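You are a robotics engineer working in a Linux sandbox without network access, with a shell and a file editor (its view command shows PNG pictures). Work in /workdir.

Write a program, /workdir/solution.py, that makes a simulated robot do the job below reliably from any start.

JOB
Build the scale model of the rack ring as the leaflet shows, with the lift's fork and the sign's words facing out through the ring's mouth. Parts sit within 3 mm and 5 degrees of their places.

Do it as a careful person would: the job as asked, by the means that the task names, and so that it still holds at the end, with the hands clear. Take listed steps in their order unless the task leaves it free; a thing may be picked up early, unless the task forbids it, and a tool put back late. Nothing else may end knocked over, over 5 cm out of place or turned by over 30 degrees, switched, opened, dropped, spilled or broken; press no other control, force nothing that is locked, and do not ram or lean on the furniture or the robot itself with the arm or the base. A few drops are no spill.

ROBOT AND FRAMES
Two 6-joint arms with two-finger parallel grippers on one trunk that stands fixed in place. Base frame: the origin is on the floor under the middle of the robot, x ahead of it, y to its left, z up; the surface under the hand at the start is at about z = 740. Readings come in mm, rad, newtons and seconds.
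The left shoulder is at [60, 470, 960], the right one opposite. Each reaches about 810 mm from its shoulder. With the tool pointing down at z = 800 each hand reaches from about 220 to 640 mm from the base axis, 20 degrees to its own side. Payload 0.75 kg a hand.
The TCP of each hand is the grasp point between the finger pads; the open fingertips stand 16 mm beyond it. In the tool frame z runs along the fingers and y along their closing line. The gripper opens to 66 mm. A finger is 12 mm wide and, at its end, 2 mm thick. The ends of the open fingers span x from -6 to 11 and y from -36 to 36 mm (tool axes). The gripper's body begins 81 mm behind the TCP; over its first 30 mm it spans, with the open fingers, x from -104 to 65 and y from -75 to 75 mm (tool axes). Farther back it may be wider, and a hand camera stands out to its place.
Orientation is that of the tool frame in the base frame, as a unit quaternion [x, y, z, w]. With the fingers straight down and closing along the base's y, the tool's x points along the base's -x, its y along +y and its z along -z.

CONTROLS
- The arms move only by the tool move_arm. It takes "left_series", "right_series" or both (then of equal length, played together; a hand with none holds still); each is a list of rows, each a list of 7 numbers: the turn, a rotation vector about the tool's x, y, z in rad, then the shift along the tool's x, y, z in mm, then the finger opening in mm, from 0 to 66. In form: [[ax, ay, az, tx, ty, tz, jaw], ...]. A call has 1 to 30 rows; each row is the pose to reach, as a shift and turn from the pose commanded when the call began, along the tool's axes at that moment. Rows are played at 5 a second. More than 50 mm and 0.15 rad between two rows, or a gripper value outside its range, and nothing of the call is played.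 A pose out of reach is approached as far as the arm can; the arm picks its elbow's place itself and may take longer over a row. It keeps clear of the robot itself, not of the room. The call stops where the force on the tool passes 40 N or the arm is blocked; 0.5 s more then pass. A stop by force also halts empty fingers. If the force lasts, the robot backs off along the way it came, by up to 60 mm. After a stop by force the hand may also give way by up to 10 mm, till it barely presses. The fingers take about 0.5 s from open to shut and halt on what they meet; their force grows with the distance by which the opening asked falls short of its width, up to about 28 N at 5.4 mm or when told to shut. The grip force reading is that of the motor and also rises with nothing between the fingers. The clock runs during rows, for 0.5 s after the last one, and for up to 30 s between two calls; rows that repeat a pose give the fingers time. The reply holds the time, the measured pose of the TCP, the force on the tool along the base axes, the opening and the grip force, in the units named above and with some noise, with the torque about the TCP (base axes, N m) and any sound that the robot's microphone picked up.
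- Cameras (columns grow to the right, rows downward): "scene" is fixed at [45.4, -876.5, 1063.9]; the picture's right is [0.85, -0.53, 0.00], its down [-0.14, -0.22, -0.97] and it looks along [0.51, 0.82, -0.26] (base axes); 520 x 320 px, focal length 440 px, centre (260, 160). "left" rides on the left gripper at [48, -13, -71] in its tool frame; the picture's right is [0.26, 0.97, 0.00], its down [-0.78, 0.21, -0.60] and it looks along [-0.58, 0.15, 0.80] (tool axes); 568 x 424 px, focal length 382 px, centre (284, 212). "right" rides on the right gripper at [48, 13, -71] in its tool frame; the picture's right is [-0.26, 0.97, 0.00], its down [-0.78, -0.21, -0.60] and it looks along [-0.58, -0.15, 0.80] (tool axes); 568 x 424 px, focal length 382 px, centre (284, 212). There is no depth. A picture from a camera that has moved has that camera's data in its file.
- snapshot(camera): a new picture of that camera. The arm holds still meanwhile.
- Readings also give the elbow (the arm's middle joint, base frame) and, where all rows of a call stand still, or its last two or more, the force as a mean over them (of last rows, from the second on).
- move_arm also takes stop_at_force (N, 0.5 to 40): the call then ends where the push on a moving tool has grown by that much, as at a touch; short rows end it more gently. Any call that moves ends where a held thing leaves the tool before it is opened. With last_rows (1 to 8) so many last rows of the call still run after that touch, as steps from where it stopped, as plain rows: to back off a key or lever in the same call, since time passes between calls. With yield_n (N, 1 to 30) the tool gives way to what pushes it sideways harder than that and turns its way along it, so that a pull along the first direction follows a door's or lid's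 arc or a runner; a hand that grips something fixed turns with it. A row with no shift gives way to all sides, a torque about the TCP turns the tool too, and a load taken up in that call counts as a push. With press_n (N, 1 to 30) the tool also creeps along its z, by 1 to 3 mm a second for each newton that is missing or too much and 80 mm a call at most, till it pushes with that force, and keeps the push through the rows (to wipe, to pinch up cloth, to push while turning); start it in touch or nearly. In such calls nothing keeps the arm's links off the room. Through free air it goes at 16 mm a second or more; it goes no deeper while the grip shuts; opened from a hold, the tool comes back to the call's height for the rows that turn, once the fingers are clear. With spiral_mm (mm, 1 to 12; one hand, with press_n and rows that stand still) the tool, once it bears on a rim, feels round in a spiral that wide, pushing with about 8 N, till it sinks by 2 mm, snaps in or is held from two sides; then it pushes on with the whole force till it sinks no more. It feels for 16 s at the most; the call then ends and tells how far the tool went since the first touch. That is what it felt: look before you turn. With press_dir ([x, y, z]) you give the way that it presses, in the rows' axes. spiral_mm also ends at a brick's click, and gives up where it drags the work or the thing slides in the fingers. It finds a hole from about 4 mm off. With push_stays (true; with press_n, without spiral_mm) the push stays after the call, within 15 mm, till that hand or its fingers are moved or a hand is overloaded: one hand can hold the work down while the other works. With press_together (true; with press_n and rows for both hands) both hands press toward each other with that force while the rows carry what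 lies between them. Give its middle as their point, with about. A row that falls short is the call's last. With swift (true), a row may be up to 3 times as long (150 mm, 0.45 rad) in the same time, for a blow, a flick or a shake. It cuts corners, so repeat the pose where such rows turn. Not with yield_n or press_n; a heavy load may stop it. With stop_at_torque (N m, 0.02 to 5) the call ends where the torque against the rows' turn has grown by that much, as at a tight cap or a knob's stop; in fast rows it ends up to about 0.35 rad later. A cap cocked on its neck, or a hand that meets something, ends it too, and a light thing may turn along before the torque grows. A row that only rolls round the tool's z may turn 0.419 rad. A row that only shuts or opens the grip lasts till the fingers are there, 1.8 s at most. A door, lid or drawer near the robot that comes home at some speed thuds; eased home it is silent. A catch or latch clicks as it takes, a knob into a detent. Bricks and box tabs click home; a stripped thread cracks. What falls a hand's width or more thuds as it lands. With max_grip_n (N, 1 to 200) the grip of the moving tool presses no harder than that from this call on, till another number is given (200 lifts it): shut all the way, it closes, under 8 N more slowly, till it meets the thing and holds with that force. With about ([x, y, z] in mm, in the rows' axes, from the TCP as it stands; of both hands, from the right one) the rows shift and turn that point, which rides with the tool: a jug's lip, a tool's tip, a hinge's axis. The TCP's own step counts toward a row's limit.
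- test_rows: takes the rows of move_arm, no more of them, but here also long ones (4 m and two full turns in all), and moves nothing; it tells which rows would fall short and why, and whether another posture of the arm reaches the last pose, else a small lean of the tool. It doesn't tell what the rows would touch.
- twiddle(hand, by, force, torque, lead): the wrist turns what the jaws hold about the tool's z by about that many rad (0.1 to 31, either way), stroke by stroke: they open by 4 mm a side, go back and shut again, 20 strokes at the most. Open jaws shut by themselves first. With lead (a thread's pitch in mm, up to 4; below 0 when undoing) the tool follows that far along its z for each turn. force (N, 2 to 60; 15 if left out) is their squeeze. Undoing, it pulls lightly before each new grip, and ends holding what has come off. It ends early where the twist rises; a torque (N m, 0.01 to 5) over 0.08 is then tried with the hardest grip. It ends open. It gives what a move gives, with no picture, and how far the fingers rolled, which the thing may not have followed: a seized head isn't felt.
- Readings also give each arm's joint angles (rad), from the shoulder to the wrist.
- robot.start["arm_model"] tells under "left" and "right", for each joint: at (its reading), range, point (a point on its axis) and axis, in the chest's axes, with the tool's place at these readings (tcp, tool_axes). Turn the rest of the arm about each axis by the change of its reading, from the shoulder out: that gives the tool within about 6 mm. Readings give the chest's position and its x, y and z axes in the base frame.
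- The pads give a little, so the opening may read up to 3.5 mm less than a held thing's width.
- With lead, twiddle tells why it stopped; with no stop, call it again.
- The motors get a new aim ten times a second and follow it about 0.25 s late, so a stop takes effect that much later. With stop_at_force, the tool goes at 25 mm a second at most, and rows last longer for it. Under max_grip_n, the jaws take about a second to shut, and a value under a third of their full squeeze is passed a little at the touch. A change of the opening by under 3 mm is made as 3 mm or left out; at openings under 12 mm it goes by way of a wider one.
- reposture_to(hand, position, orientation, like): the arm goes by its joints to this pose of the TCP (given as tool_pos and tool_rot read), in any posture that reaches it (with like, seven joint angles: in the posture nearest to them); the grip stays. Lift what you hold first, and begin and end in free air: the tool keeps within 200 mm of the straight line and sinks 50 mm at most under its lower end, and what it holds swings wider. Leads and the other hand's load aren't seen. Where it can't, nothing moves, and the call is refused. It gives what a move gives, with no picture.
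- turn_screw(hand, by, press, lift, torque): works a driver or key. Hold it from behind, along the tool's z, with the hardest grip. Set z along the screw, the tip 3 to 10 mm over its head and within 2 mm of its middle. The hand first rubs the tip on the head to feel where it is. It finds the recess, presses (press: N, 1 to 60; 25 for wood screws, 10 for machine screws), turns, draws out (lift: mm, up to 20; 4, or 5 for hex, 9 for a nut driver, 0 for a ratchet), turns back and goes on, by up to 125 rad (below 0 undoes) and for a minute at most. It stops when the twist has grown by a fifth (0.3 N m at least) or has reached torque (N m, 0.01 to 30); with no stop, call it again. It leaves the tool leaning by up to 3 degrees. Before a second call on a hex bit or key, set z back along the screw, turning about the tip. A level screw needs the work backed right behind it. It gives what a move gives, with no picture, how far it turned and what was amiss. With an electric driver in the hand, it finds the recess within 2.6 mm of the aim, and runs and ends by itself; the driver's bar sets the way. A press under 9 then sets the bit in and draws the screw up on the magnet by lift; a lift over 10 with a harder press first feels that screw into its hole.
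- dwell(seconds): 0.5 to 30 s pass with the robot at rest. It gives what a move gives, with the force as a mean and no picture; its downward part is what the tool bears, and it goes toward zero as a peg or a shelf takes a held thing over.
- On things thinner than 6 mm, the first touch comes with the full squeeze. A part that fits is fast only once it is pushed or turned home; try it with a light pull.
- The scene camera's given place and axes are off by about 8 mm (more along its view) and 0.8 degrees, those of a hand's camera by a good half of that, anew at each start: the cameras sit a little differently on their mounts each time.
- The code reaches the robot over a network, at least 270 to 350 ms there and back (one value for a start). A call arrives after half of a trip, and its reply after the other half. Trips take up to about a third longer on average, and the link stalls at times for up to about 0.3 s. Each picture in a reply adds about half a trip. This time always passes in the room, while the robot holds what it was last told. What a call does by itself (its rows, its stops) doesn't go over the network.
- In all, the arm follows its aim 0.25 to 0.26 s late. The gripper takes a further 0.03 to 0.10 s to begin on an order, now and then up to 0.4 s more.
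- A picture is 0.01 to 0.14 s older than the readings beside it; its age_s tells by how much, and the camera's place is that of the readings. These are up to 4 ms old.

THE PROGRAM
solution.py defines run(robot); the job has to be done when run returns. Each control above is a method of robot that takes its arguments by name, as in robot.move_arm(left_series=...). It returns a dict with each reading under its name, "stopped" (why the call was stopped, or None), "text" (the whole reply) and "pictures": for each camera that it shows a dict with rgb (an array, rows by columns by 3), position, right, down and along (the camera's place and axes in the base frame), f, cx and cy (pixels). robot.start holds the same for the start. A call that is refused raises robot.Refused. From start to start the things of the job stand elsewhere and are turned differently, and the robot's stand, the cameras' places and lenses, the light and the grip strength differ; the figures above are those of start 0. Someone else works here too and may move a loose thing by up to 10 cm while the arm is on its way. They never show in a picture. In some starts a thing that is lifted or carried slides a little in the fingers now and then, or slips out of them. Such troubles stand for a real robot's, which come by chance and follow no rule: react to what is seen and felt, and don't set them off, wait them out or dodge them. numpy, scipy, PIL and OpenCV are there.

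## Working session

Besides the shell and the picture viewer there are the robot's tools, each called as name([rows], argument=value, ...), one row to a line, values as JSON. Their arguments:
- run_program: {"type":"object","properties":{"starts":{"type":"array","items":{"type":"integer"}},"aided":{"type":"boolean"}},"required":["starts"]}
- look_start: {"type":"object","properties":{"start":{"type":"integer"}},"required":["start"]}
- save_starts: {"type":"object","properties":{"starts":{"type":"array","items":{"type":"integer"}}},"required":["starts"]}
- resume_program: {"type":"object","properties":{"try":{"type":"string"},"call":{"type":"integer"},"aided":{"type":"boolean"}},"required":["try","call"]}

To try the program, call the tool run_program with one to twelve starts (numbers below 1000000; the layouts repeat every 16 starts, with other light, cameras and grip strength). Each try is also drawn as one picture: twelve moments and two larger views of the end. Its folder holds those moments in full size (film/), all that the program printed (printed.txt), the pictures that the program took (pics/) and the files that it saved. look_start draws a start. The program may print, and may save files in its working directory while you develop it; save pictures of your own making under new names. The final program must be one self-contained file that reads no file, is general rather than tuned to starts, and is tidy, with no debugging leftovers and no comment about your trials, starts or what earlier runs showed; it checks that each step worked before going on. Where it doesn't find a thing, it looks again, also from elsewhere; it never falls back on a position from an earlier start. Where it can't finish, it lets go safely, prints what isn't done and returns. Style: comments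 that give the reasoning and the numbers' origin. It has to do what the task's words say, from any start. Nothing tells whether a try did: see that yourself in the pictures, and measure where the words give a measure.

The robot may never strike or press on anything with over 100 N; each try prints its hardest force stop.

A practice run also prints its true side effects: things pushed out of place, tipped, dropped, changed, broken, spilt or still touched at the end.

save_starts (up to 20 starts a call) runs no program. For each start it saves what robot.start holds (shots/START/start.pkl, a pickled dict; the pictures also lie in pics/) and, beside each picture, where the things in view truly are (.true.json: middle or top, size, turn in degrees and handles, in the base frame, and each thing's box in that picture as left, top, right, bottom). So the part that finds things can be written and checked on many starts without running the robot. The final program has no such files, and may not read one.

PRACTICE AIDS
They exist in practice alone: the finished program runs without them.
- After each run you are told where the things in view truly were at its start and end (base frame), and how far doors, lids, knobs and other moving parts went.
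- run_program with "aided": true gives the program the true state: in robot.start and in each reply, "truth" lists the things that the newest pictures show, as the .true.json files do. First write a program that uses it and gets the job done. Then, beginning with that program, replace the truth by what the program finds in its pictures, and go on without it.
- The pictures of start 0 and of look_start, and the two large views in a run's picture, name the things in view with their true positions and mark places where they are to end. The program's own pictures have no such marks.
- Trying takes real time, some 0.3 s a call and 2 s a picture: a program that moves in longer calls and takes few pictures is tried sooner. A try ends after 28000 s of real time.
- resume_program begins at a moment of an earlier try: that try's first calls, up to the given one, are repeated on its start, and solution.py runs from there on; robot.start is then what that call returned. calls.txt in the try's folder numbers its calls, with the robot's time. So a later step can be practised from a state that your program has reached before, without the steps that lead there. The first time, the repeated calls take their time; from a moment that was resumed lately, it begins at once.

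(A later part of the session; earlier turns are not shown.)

```bash
cd /workdir && ls -la . src tools data runs && wc -l src/*.py && cat src/a_geom.py src/b_kin.py
```

```text
.:
total 80
drwxr-xr-x 10 agent agent  4096 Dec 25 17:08 .
drwxr-xr-x 22 root  root   4096 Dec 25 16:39 ..
drwxr-xr-x  2 agent agent  4096 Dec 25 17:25 data
drwxr-xr-x  2 agent agent  4096 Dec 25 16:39 pics
drwxr-xr-x  8 agent agent  4096 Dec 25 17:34 runs
drwxr-xr-x 18 agent agent  4096 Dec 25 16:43 shots
-rw-r--r--  1 agent agent 40952 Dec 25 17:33 solution.py
drwxr-xr-x  2 agent agent  4096 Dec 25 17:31 src
drwxr-xr-x  3 agent agent  4096 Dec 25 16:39 start0
drwxr-xr-x  2 agent agent  4096 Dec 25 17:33 tools
drwxr-xr-x  2 agent agent  4096 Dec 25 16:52 view

data:
total 544984
drwxr-xr-x  2 agent agent      4096 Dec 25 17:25 .
drwxr-xr-x 10 agent agent      4096 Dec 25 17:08 ..
-rw-r--r--  1 agent agent    609230 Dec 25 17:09 cal6.pkl
-rw-r--r--  1 agent agent       457 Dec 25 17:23 mount6.pkl
-rw-r--r--  1 agent agent       278 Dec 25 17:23 mount6_left.pkl
-rw-r--r--  1 agent agent       278 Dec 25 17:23 mount6_right.pkl
-rw-r--r--  1 agent agent 244929887 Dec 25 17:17 racks.pkl
-rw-r--r--  1 agent agent 312491700 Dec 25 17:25 small.pkl

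runs:
total 44
drwxr-xr-x  8 agent agent  4096 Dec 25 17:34 .
drwxr-xr-x 10 agent agent  4096 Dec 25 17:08 ..
drwxr-xr-x  3 agent agent  4096 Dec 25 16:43 002_start1
drwxr-xr-x  4 agent agent  4096 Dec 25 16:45 003_start0
drwxr-xr-x  4 agent agent  4096 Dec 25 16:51 004_start9
drwxr-xr-x  4 agent agent  4096 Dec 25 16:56 005_start6
drwxr-xr-x  4 agent agent 16384 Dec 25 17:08 006_start6
drwxr-xr-x  4 agent agent  4096 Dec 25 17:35 007_start6

src:
total 60
drwxr-xr-x  2 agent agent  4096 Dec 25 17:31 .
drwxr-xr-x 10 agent agent  4096 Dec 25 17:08 ..
-rw-r--r--  1 agent agent  1937 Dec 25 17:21 a_geom.py
-rw-r--r--  1 agent agent  4570 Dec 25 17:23 b_kin.py
-rw-r--r--  1 agent agent  5509 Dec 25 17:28 c_shape.py
-rw-r--r--  1 agent agent  8377 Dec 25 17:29 d_parts.py
-rw-r--r--  1 agent agent 12156 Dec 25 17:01 e_fit.py
-rw-r--r--  1 agent agent  6237 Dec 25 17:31 g_world.py

tools:
total 112
drwxr-xr-x  2 agent agent 4096 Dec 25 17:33 .
drwxr-xr-x 10 agent agent 4096 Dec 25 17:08 ..
-rw-r--r--  1 agent agent 1596 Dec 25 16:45 base0.py
-rw-r--r--  1 agent agent 1955 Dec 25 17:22 cal2.py
-rw-r--r--  1 agent agent 1353 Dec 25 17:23 cal3.py
-rw-r--r--  1 agent agent  604 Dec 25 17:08 calfit.py
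-rw-r--r--  1 agent agent 1664 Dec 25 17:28 chk_hand.py
-rw-r--r--  1 agent agent  658 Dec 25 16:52 crops.py
-rw-r--r--  1 agent agent 1252 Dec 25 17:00 dev.py
-rw-r--r--  1 agent agent 1108 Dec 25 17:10 errfit.py
-rw-r--r--  1 agent agent 5174 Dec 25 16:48 expl.py
-rw-r--r--  1 agent agent 1821 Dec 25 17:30 feas.py
-rw-r--r--  1 agent agent  863 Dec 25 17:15 fit_board.py
-rw-r--r--  1 agent agent 2503 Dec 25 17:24 fit_finger.py
-rw-r--r--  1 agent agent 1959 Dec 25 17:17 fit_rack.py
-rw-r--r--  1 agent agent  718 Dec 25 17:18 fit_rack2.py
-rw-r--r--  1 agent agent 1196 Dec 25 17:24 fit_small.py
-rw-r--r--  1 agent agent 1107 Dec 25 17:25 fit_small2.py
-rw-r--r--  1 agent agent 1610 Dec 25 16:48 kin.py
-rw-r--r--  1 agent agent  923 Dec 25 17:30 layout.py
-rw-r--r--  1 agent agent  839 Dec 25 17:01 m_board.py
-rw-r--r--  1 agent agent 1632 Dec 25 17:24 m_small.py
-rwxr-xr-x  1 agent agent  194 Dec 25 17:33 mk.sh
-rw-r--r--  1 agent agent  548 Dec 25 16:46 mont.py
-rw-r--r--  1 agent agent 2364 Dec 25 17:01 pfit.py
-rw-r--r--  1 agent agent  336 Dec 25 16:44 up.py
-rw-r--r--  1 agent agent 2166 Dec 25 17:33 x_fric.py
   80 src/a_geom.py
   94 src/b_kin.py
  133 src/c_shape.py
  192 src/d_parts.py
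  233 src/e_fit.py
  123 src/g_world.py
  855 total
import itertools

import cv2
import numpy as np
from scipy.spatial import ConvexHull, cKDTree
from scipy.spatial.transform import Rotation

# ======================================================================================
# Poses: 4 x 4 matrices, millimetres and radians
# ======================================================================================

DEG = np.pi / 180
X, Y, Z = np.eye(3)
TABLE = 740.0  # height of the table top, from the task


def pose(R=np.eye(3), p=(0, 0, 0)):
    T = np.zeros(np.broadcast_shapes(np.shape(R)[:-2], np.shape(p)[:-1]) + (4, 4))
    T[..., :3, :3], T[..., :3, 3], T[..., 3, 3] = R, p, 1
    return T


def rot(v):
    """Rotation matrix of a rotation vector."""
    return cv2.Rodrigues(np.asarray(v, float))[0]


def rotvec(R):
    return Rotation.from_matrix(R).as_rotvec()


def shift(*p):
    return pose(p=p if len(p) == 3 else p[0])


def turn(v):
    return pose(rot(v))


def flat(x, y, z, yaw):
    return pose(rot(Z * yaw), (x, y, z))


def inv(T):
    back = T[..., :3, :3].swapaxes(-1, -2)
    return pose(back, -(back @ T[..., :3, 3:])[..., 0])


def carry(T, P):
    """Points P, given in the frame T (or in each of several frames), in T's parent frame."""
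    return np.asarray(P, float) @ T[..., :3, :3].swapaxes(-1, -2) + (T[:, None, :3, 3] if T.ndim == 3 else T[:3, 3])


def nudged(T, d):
    """T turned about its own origin by d[:3] and shifted by d[3:], both in its parent's axes."""
    return pose(rot(d[:3]) @ T[:3, :3], T[:3, 3] + d[3:])


def gap(A, B):
    """The d for which nudged(B, d) is A."""
    return np.r_[rotvec(A[:3, :3] @ B[:3, :3].T), A[:3, 3] - B[:3, 3]]


def norm(v):
    return np.linalg.norm(v, axis=-1)


def unit(v):
    v = np.asarray(v, float)
    return v / np.maximum(norm(v), 1e-9)[..., None]


def yaw_of(T):
    return np.arctan2(T[1, 0], T[0, 0])


def grid(*axes):
    return np.array(list(itertools.product(*axes)), float)


# ======================================================================================
# Kinematics of the arms, for many postures at once (lengths as in robot.start["arm_model"])
# ======================================================================================

SHOULDER = {"left": np.array([60, 470, 960.0]), "right": np.array([60, -470, 960.0])}
SENSE = {"left": -1, "right": 1}  # the left arm counts its three roll joints the other way
UPPER_ARM, FOREARM, WRIST_TO_TCP = np.array([59.55, 0, 300]), 300.0, 199.7
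FLANGE_TO_TOOL = np.array([[0, 0, 1], [0, 1, 0], [-1, 0, 0.0]])
# The joint ranges, drawn in so that sag and offsets never push a command past a limit. Elbow and
# wrist pitch also keep away from the stretched postures, where small tool moves need large turns.
LOW = np.array([-2.9, -1.6, 0.5, -2.85, 0.25, -2.88])
HIGH = np.array([2.9, 1.12, 2.7, 2.85, 2.03, 2.88])


def spin(axis, angle):
    R = np.zeros(np.shape(angle) + (3, 3))
    i, j = (axis + 1) % 3, (axis + 2) % 3
    R[..., axis, axis] = 1
    R[..., i, i] = R[..., j, j] = np.cos(angle)
    R[..., j, i] = np.sin(angle)
    R[..., i, j] = -R[..., j, i]
    return R


def links(side, q):
    """Each joint's axis, a point on it, and the tool's pose."""
    g, q = SENSE[side], np.asarray(q, float)
    base = spin(2, g * q[..., 0])
    upper = base @ spin(1, q[..., 1])
    fore = upper @ spin(1, q[..., 2] - np.pi / 2)
    rolled = fore @ spin(0, g * q[..., 3])
    hand = rolled @ spin(1, q[..., 4]) @ spin(0, g * q[..., 5])
    elbow = SHOULDER[side] + upper @ UPPER_ARM
    wrist = elbow + FOREARM * fore[..., 0]
    shoulder = np.broadcast_to(SHOULDER[side], elbow.shape)
    axes = [g * base[..., 2], base[..., 1], base[..., 1], g * fore[..., 0], rolled[..., 1], g * hand[..., 0]]
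    return (np.stack(axes, -2), np.stack([shoulder, shoulder, elbow, wrist, wrist, wrist], -2),
            pose(hand @ FLANGE_TO_TOOL, wrist + WRIST_TO_TCP * hand[..., 0]))


def forward(side, q):
    return links(side, q)[2]


def jacobian(side, q):
    """The tool's turn and shift (as in nudged) per rad of each joint."""
    axes, points, T = links(side, q)
    return np.c_[axes, np.cross(axes, T[:3, 3] - points)].T


def wrist_of(T):
    return T[..., :3, 3] - WRIST_TO_TCP * T[..., :3, 2]


def inverse(side, T):
    """Joint angles for tool poses, elbow up and wrist not flipped; nan where they are too far."""
    g, w = SENSE[side], wrist_of(T) - SHOULDER[side]
    upper, crook = norm(UPPER_ARM), np.arctan2(UPPER_ARM[0], UPPER_ARM[2])
    bend = (norm(w) ** 2 - upper ** 2 - FOREARM ** 2) / (2 * upper * FOREARM)
    bend = np.arccos(np.where(np.abs(bend) <= 1, bend, np.nan))
    heading = np.arctan2(w[..., 1], w[..., 0])
    lean = np.arctan2(norm(w[..., :2]), w[..., 2]) - np.arctan2(FOREARM * np.sin(bend), upper + FOREARM * np.cos(bend))
    M = (spin(2, heading) @ spin(1, lean + bend - np.pi / 2)).swapaxes(-1, -2) @ T[..., :3, :3] @ FLANGE_TO_TOOL.T
    return np.stack([g * heading, lean - crook, bend + crook, g * np.arctan2(M[..., 1, 0], -M[..., 2, 0]),
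                     np.arccos(M[..., 0, 0].clip(-1, 1)), g * np.arctan2(M[..., 0, 1], M[..., 0, 2])], -1)


def slack(q):
    """How far (rad) postures are from the nearest joint limit; negative beyond it."""
    return np.nan_to_num(np.minimum(q - LOW, HIGH - q).min(-1), nan=-1.0)


def joints_read(side, reply):
    """The joint angles, sharpened by the tool's and elbow's positions, which have finer digits."""
    coarse = np.array(reply[side + "_joint angles"])[[0, 1, 3, 4, 5, 6]]
    axes, points, T = links(side, coarse)
    read = pose(Rotation.from_quat(reply[side + "_tool_rot"]).as_matrix(), reply[side + "_tool_pos"])
    elbow = np.cross(axes, points[2] - points).T * [1, 1, 0, 0, 0, 0]
    A = np.vstack([np.eye(6), jacobian(side, coarse), elbow])
    b = np.r_[np.zeros(6), gap(read, T), reply[side + "_elbow"] - points[2]]
    noise = np.repeat([4e-4, 4e-4, 8e-4, 0.1, 0.2], 3)
    return coarse + np.linalg.lstsq(A / noise[:, None], b / noise, rcond=None)[0]


def gravity(side, q):
    """The torque (N m) that the arm's own weight puts on each joint; masses as usual for such an arm."""
    axes, points, T = links(side, q)
    shoulder, elbow, wrist = points[1:4]
    weights = [(1, 7.8, 0.3 * shoulder + 0.7 * elbow), (2, 7.2, 0.4 * elbow + 0.6 * wrist),
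               (4, 1.2, carry(T, [0, 0, -155])), (5, 5.9, carry(T, [-12, 0, -95]))]
    return sum((np.arange(6) <= last) * (np.cross(at - points, -Z * newtons) * axes).sum(1)
               for last, newtons, at in weights) / 1000
```

```bash
cd /workdir && cat src/c_shape.py src/d_parts.py
```

```text
# ======================================================================================
# Shapes: convex solids, which hide things and collide, and points along the visible edges
# ======================================================================================

def rect(x0, x1, y0, y1):
    return np.array([[x0, y0], [x1, y0], [x1, y1], [x0, y1]], float)


def square(width):
    return rect(-width / 2, width / 2, -width / 2, width / 2)


def arc(radius, first, last, pieces):
    a = np.linspace(first, last, pieces + 1) * DEG
    return radius * np.c_[np.cos(a), np.sin(a)]


def circle(radius, pieces=24):
    return arc(radius, 0, 360, pieces)[:-1]


def at_height(outline, z):
    return np.c_[outline, np.full(len(outline), float(z))]


class Solid:
    """A convex body as its corners and its planes (normal, offset; negative inside)."""

    def __init__(self, corners):
        self.corners = np.asarray(corners, float)
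        self.planes = np.unique(ConvexHull(self.corners).equations.round(5), axis=0)
        self.centre = (self.corners.min(0) + self.corners.max(0)) / 2
        self.radius = norm(self.corners - self.centre).max()

    def distance(self, P):
        """Signed distance of points; a little too small off the corners, which errs on the safe side."""
        return (P @ self.planes[:, :3].T + self.planes[:, 3]).max(-1)

    def hides(self, eye, P, grow):
        """Which of the points lie behind this body (grown by so many mm), seen from the eye."""
        rays = P - eye
        u = np.clip(rays @ (self.centre - eye) / (rays * rays).sum(1), 0, 1)
        near = np.flatnonzero(norm(eye + u[:, None] * rays - self.centre) < self.radius + 2 * max(grow, 0))
        hidden = np.zeros(len(P), bool)
        if len(near):
            outside = self.planes[:, :3] @ eye + self.planes[:, 3] - grow
            rate = rays[near] @ self.planes[:, :3].T
            rate[np.abs(rate) < 1e-9] = 1e-9
            meet = -outside / rate
            enter = np.where(rate < 0, meet, 0).max(1)
            leave = np.where(rate > 0, meet, 1).min(1)
            hidden[near] = np.maximum(enter, 0) < np.minimum(leave, 1)
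        return hidden


class Shape:
    """A rigid thing as the cameras see it. Edge points are laid out `spacing` mm apart."""

    def __init__(self, spacing):
        self.spacing = spacing
        self.solids, self.rows, self.patches = [], [], []
        self.lines = 0

    def count(self, length):
        return max(1, int(round(length / self.spacing)))

    def line(self, a, b, weight=1.0, faces=None):
        """An edge from a to b. With faces (two normals) it shows only where it is the outline."""
        a, b = np.asarray(a, float), np.asarray(b, float)
        n = self.count(norm(b - a))
        faces = np.zeros(6) if faces is None else np.ravel(faces)
        for u in (np.arange(n) + 0.5) / n:
            self.rows.append(np.r_[a + u * (b - a), (b - a) / n, faces, weight, self.lines])
        self.lines += 1

    def curve(self, points, weight=1.0):
        """A row of short lines that count as one edge."""
        first = self.lines
            self.lines = first
            self.line(a, b, weight)

    def loop(self, points, weight=1.0):
        closed = np.r_[points, points[:1]]
        if len(points) > 8:
            self.curve(closed, weight)
        else:
            for a, b in zip(closed, closed[1:]):
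                self.line(a, b, weight)

    def body(self, low, high, edges=(1, 1, 1), solid=True, rounded=False):
        """A body between two rings of points; edges weighs its low ring, its sides and its high ring."""
        if solid:
            self.solids.append(Solid(np.r_[low, high]))
        if edges[0]:
            self.loop(low, edges[0])
        if edges[2]:
            self.loop(high, edges[2])
        if edges[1]:
            normals = unit(np.cross(np.roll(low, -1, 0) - low, high - low))
            for k in range(len(low)):
                self.line(low[k], high[k], edges[1], (normals[k - 1], normals[k]) if rounded else None)

    def prism(self, outline, z0, z1, edges=(1, 1, 1), top=None, place=np.eye(4), **options):
        low, high = at_height(outline, z0), at_height(outline if top is None else top, z1)
        self.body(carry(place, low), carry(place, high), edges, **options)

    def patch(self, colour, points, normal=Z):
        """Points of the surface that show this colour."""
        self.patches += [(colour, np.asarray(p, float), np.asarray(normal, float)) for p in points]

    def done(self):
        rows = np.array(self.rows)
        self.P, self.step, self.faces = rows[:, :3], rows[:, 3:6], rows[:, 6:12].reshape(-1, 2, 3)
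        self.weight, self.edge = rows[:, 12], rows[:, 13].astype(int)
        self.corners = np.vstack([s.corners for s in self.solids])
        self.centre = (self.corners.min(0) + self.corners.max(0)) / 2
        self.radius = norm(self.corners - self.centre).max()
        return self

    def distance(self, P):
        return np.min([s.distance(P) for s in self.solids], 0)

    def hides(self, eye, P, grow):
        hidden = np.zeros(len(P), bool)
        rays = P - eye
        u = np.clip(rays @ (self.centre - eye) / (rays * rays).sum(1), 0, 1)
        near = np.flatnonzero(norm(eye + u[:, None] * rays - self.centre) < self.radius + 2 * max(grow, 0))
        if len(near):
            hidden[near] = np.any([s.hides(eye, P[near], grow) for s in self.solids], 0)
        return hidden


# ======================================================================================
# The kit. Outer sizes are nominal, details are measured from close-up pictures (to about 0.1 mm).
# Each part's origin is the middle of its underside. The ring's mouth is the board's -y.
# ======================================================================================

DECK = 12.0  # the board's top above the table
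FIELDS = {"green": -30, "right": 30, "back": 90, "left": 150, "red": 210}  # degrees round the stud
PEG_RADIUS, PIN_RADIUS = 119.45, 105.2  # of the circles that pegs and top pins stand on
RACK_RADIUS, RACK_HEIGHT = 100.7, 108.0  # ring's centre to a section's origin; top of its caps
BAYS, BAY_IN, BAY_OUT = (-20, 0, 20), 93.0, 117.4
SOCKET_DEPTH, COLLAR_TOP, SLEEVE_AT, TRAY_AT, TRAY_FLOOR, SLOT_DEPTH = 14.0, 38.0, 22.1, -14.0, 3.0, 6.0
HOLDER_PLATE, HOLDER_SIGN_AT = 4.0, 62.0


def board_shape():
    s = Shape(4.0)
    s.prism(square(280), 2, DECK, (0.2, 0.3, 1))
    for name, a in FIELDS.items():
        outer, inner = (at_height(arc(r, a - 29.06, a + 29.06, 8), DECK) for r in (132.45, 80.07))
        s.curve(outer)
        s.curve(inner)
        s.line(outer[0], inner[0])
        s.line(outer[-1], inner[-1])
        if name in ("red", "green"):
            s.patch(name, at_height(arc(100, a - 22, a + 22, 5), DECK))
    s.spacing = 1.5
    for a in FIELDS.values():
        for at in arc(PEG_RADIUS, a - 10, a + 10, 1):
            s.prism(at + circle(2.42, 12), DECK, DECK + 6, (0.5, 0.5, 0), rounded=True)
    s.prism(square(11.8), DECK, DECK + 5.3, (1, 0.5, 0.5))
    s.prism(square(11.8), DECK + 5.3, DECK + 7.05, (0, 0, 1), top=square(10.3))
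    return s.done()


def bay_frame(angle):
    """A frame at the ring's centre, seen from a rack section, whose y runs through this bay."""
    return shift(0, -RACK_RADIUS, 0) @ turn(Z * angle * DEG)


def rack_shape(colour, pin_bay=None):
    s = Shape(2.0)
    outer, inner = (arc(r, 90 - 29.35, 90 + 29.35, 6) - [0, RACK_RADIUS] for r in (128.4, 84.0))
    for k in (0, 2, 4):
        s.prism(np.r_[outer[k:k + 3], inner[k:k + 3:2]], 0, 2.8, (0, 0, 0))
    for z, weight in ((2.8, 1), (0, 0.3)):
        s.curve(at_height(outer, z), weight)
        s.curve(at_height(inner, z), weight)
        for k in (0, -1):
            s.line(np.r_[outer[k], z], np.r_[inner[k], z], weight)
    for at in arc(PEG_RADIUS, 80, 100, 1) - [0, RACK_RADIUS]:
        s.loop(at_height(at + circle(2.8, 12), 2.8), 0.5)
    for a in BAYS:
        s.prism(rect(-15.25, 15.25, BAY_IN, BAY_OUT), 2.8, RACK_HEIGHT, (0, 0.4, 1), place=bay_frame(a))
        s.prism(rect(-10, 10, BAY_IN - 8, BAY_IN), 8, 103, (0, 0, 0), place=bay_frame(a))  # bins jut out here
        s.patch("pale", carry(bay_frame(a), grid((-9, 9), (99, 111), [RACK_HEIGHT])))
    if pin_bay:
        s.spacing, at = 1.2, bay_frame(pin_bay) @ shift(0, PIN_RADIUS, 0)
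        s.prism(circle(1.88, 12), RACK_HEIGHT, RACK_HEIGHT + 10, (1, 1, 0), place=at, rounded=True)
    rim = np.r_[arc(123.5, 64, 74, 2), arc(123.5, 86, 94, 2), arc(123.5, 106, 116, 2), arc(88, 65, 115, 6)]
    s.patch(colour, at_height(rim - [0, RACK_RADIUS], 2.8))
    return s.done()


def pedestal_shape():
    s = Shape(1.2)
    s.prism(circle(21), 0, 2.8, (0.3, 0, 1))
    s.prism(circle(14.9), 2.8, 26.1, (0.3, 1, 1), rounded=True)
    s.loop(at_height(square(12.25), 26.1))
    s.patch("pale", at_height(circle(11.5, 8), 26.1))
    return s.done()


def mast_shape():
    s = Shape(1.2)
    s.prism(square(8.2), 0, 3, (0.5, 0.5, 0.5), top=square(12.2))
    s.prism(square(12.2), 3, 34.5, (0, 1, 0))
    s.prism(square(18.05), 34.5, 37.8, (1, 0.5, 1))
    s.prism(square(12.2), 37.8, 85, (0.5, 1, 1))
    s.prism(square(12.2), 85, 88, (0, 0.3, 0.7), top=square(8.2))
    return s.done()


def fork_shape():
    s = Shape(1.2)
    s.prism(square(19.8) + [0, SLEEVE_AT], 0, 18, (0.6, 1, 1))
    s.loop(at_height(square(12.5) + [0, SLEEVE_AT], 18))
    s.prism(rect(-13, 13, 4, 12.1), 0, 2.8, (0.5, 0, 1))
    s.prism(rect(-13, 13, -32, 4), 0, 7.55, (0.6, 0.6, 1))
    s.loop(at_height(rect(-10.75, 10.75, -29.75, 1.75), 7.55))
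    s.patch("orange", grid((-5, 5), (-22, -14, -6), [7.6]))
    return s.done()


def bin_shape():
    s = Shape(1.2)
    s.prism(rect(-8.5, 8.5, -13.6, 13.6), 0, 16.4, top=rect(-9.95, 9.95, -15, 15), rounded=True)
    s.loop(at_height(rect(-8.4, 8.4, -13.45, 13.45), 16.4), 0.5)
    s.patch("blue", grid((-5, 5), (-9, 0, 9), [16.5]))
    return s.done()


def beam_shape():
    s = Shape(2.0)
    s.prism(rect(-75.5, 75.5, -11.05, 11.05), 0, 8.9, (0.6, 0.6, 1))
    s.loop(at_height(rect(-40.85, 40.85, -1.87, 1.87), 8.9))
    s.spacing = 1.0
    for x in (-67.55, 67.55):
        s.loop(at_height(circle(2.78, 12) + [x, 0], 8.9))
    s.patch("pale", grid((-55, -25, 25, 55), (-6.5, 6.5), [8.9]))
    return s.done()


def sign_shape():
    """The words are on the -y face, under an orange stripe."""
    s = Shape(1.5)
    s.prism(rect(-40, 40, -1.6, 1.6), 0, 31.8)
    s.line([-40, -1.61, 27.7], [40, -1.61, 27.7])
    s.patch("orange", grid(np.linspace(-35, 35, 8), [-1.61], [29.8]), -Y)
    return s.done()


def holder_shape():
    """The screwed-down plate that holds the mast (at its origin) and the sign."""
    s = Shape(3.0)
    s.prism(rect(-49.9, 49.9, -16.8, 73), 0, HOLDER_PLATE, (0.3, 0, 1))
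    s.prism(square(21.7), HOLDER_PLATE, 17.6)
    s.prism(rect(-34.7, 34.7, -6.75, 6.75) + [0, HOLDER_SIGN_AT], HOLDER_PLATE, 11.2, (0.5, 0.5, 0.5))
    s.patch("dark", grid((-30, 30), (-8, 12, 42), [HOLDER_PLATE]))
    return s.done()


def leaflet_shape():
    """A card that leans back at 60 degrees on a folded foot."""
    s = Shape(8.0)
    side = np.array([[-96.5, 0], [96.5, 0], [56.5, 265]])
    s.body(*(np.c_[[x] * 3, side] for x in (-210, 210)), (0, 0, 0))
    s.loop(np.array([[-210, *side[0]], [210, *side[0]], [210, *side[2]], [-210, *side[2]]]))
    return s.done()


# ======================================================================================
# The hand, in the tool's frame: outer sizes from the task, the rest measured from pictures
# ======================================================================================

PINCH = np.array([3.5, 0, 11.0])  # middle of the patch where the fingertips bear on a thing


def finger_shape(sign):
    """The finger on the side of that sign, as it stands with the jaws shut."""
    def ring(z, x0, x1, y0, y1):
        return at_height(rect(x0, x1, y0, y1) * [1, sign], z)

    s = Shape(1.5)
    tip, middle = ring(14.85, -1.17, 8.84, -0.05, 1.58), ring(-30, -17.0, 17.3, 4.96, 22.98)
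    middle[0, 1] = 4.35 * sign
    s.body(tip, middle, (0, 0, 0))
    for a, b, weight in ((tip[0], tip[1], 1), (tip[0], middle[0], 1), (tip[1], middle[1], 0.5), (tip[2], middle[2], 1)):
        s.line(a, b, weight)
    s.body(middle, ring(-60, -27.5, 21, 7.8, 28), (0, 0, 0))
    s.body(ring(-60, -27.5, 21, 7.8, 28), ring(-81, -20, 20, 7.5, 28), (0, 0, 0))
    knuckle = circle(10, 12) + [16.7, -48]
    s.body(*(np.c_[knuckle[:, 0], [y * sign] * 12, knuckle[:, 1]] for y in (7.2, 28)), (0, 0, 0))
    return s.done()


def palm_shape(side):
    s = Shape(50.0)
    s.prism(rect(-24, 24, -75, 75), -101, -76)
    s.prism(rect(-28, 28, -25, 25), -215, -101)
    s.prism(rect(-105, -40, -23, 23), -135, -102)
    s.prism(square(20) + [54, 15 * SENSE[side]], -90, -70)
    return s.done()


def hand_balls(side, jaw):
    """The hand as balls (x, y, z, radius), for keeping clear of things."""
    finger = [(x, y, z, r) for z, y, r, xs in (
        (13.6, 1, 1.6, (0.3, 3.8, 7.3)), (10, 2.2, 2.3, (-0.6, 3.5, 7.6)), (5, 3.6, 3.3, (-1.5, 3, 7.5)),
        (-1, 5.4, 4.5, (-2.5, 2.5, 7.5)), (-8, 7.5, 6, (-4, 2, 8)), (-17, 10, 8, (-6, 1, 8)),
        (-28, 13.5, 10.5, (-8, 0, 8)), (-43, 17, 12, (-11, 2, 16)), (-57, 18, 13, (-16, 0, 14)),
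        (-73, 18, 14, (-10, 10))) for x in xs]
    finger = np.array(finger) + [0, jaw / 2, 0, 0]
    rail = grid((-9, 9), np.linspace(-63, 63, 7), [-90], [18])
    rest = [(54, 15 * SENSE[side], -80, 15), (34, 9 * SENSE[side], -86, 10), (-42, 0, -118, 18)]
    return np.vstack([finger, finger * [1, -1, 1, 1], rail, rest, grid((-66, -88), (-9, 9), [-118], [22]),
                      grid([0], [0], (-130, -165, -200), [38])])


FINGERS = {sign: finger_shape(sign) for sign in (1, -1)}
PALMS = {side: palm_shape(side) for side in SHOULDER}
```

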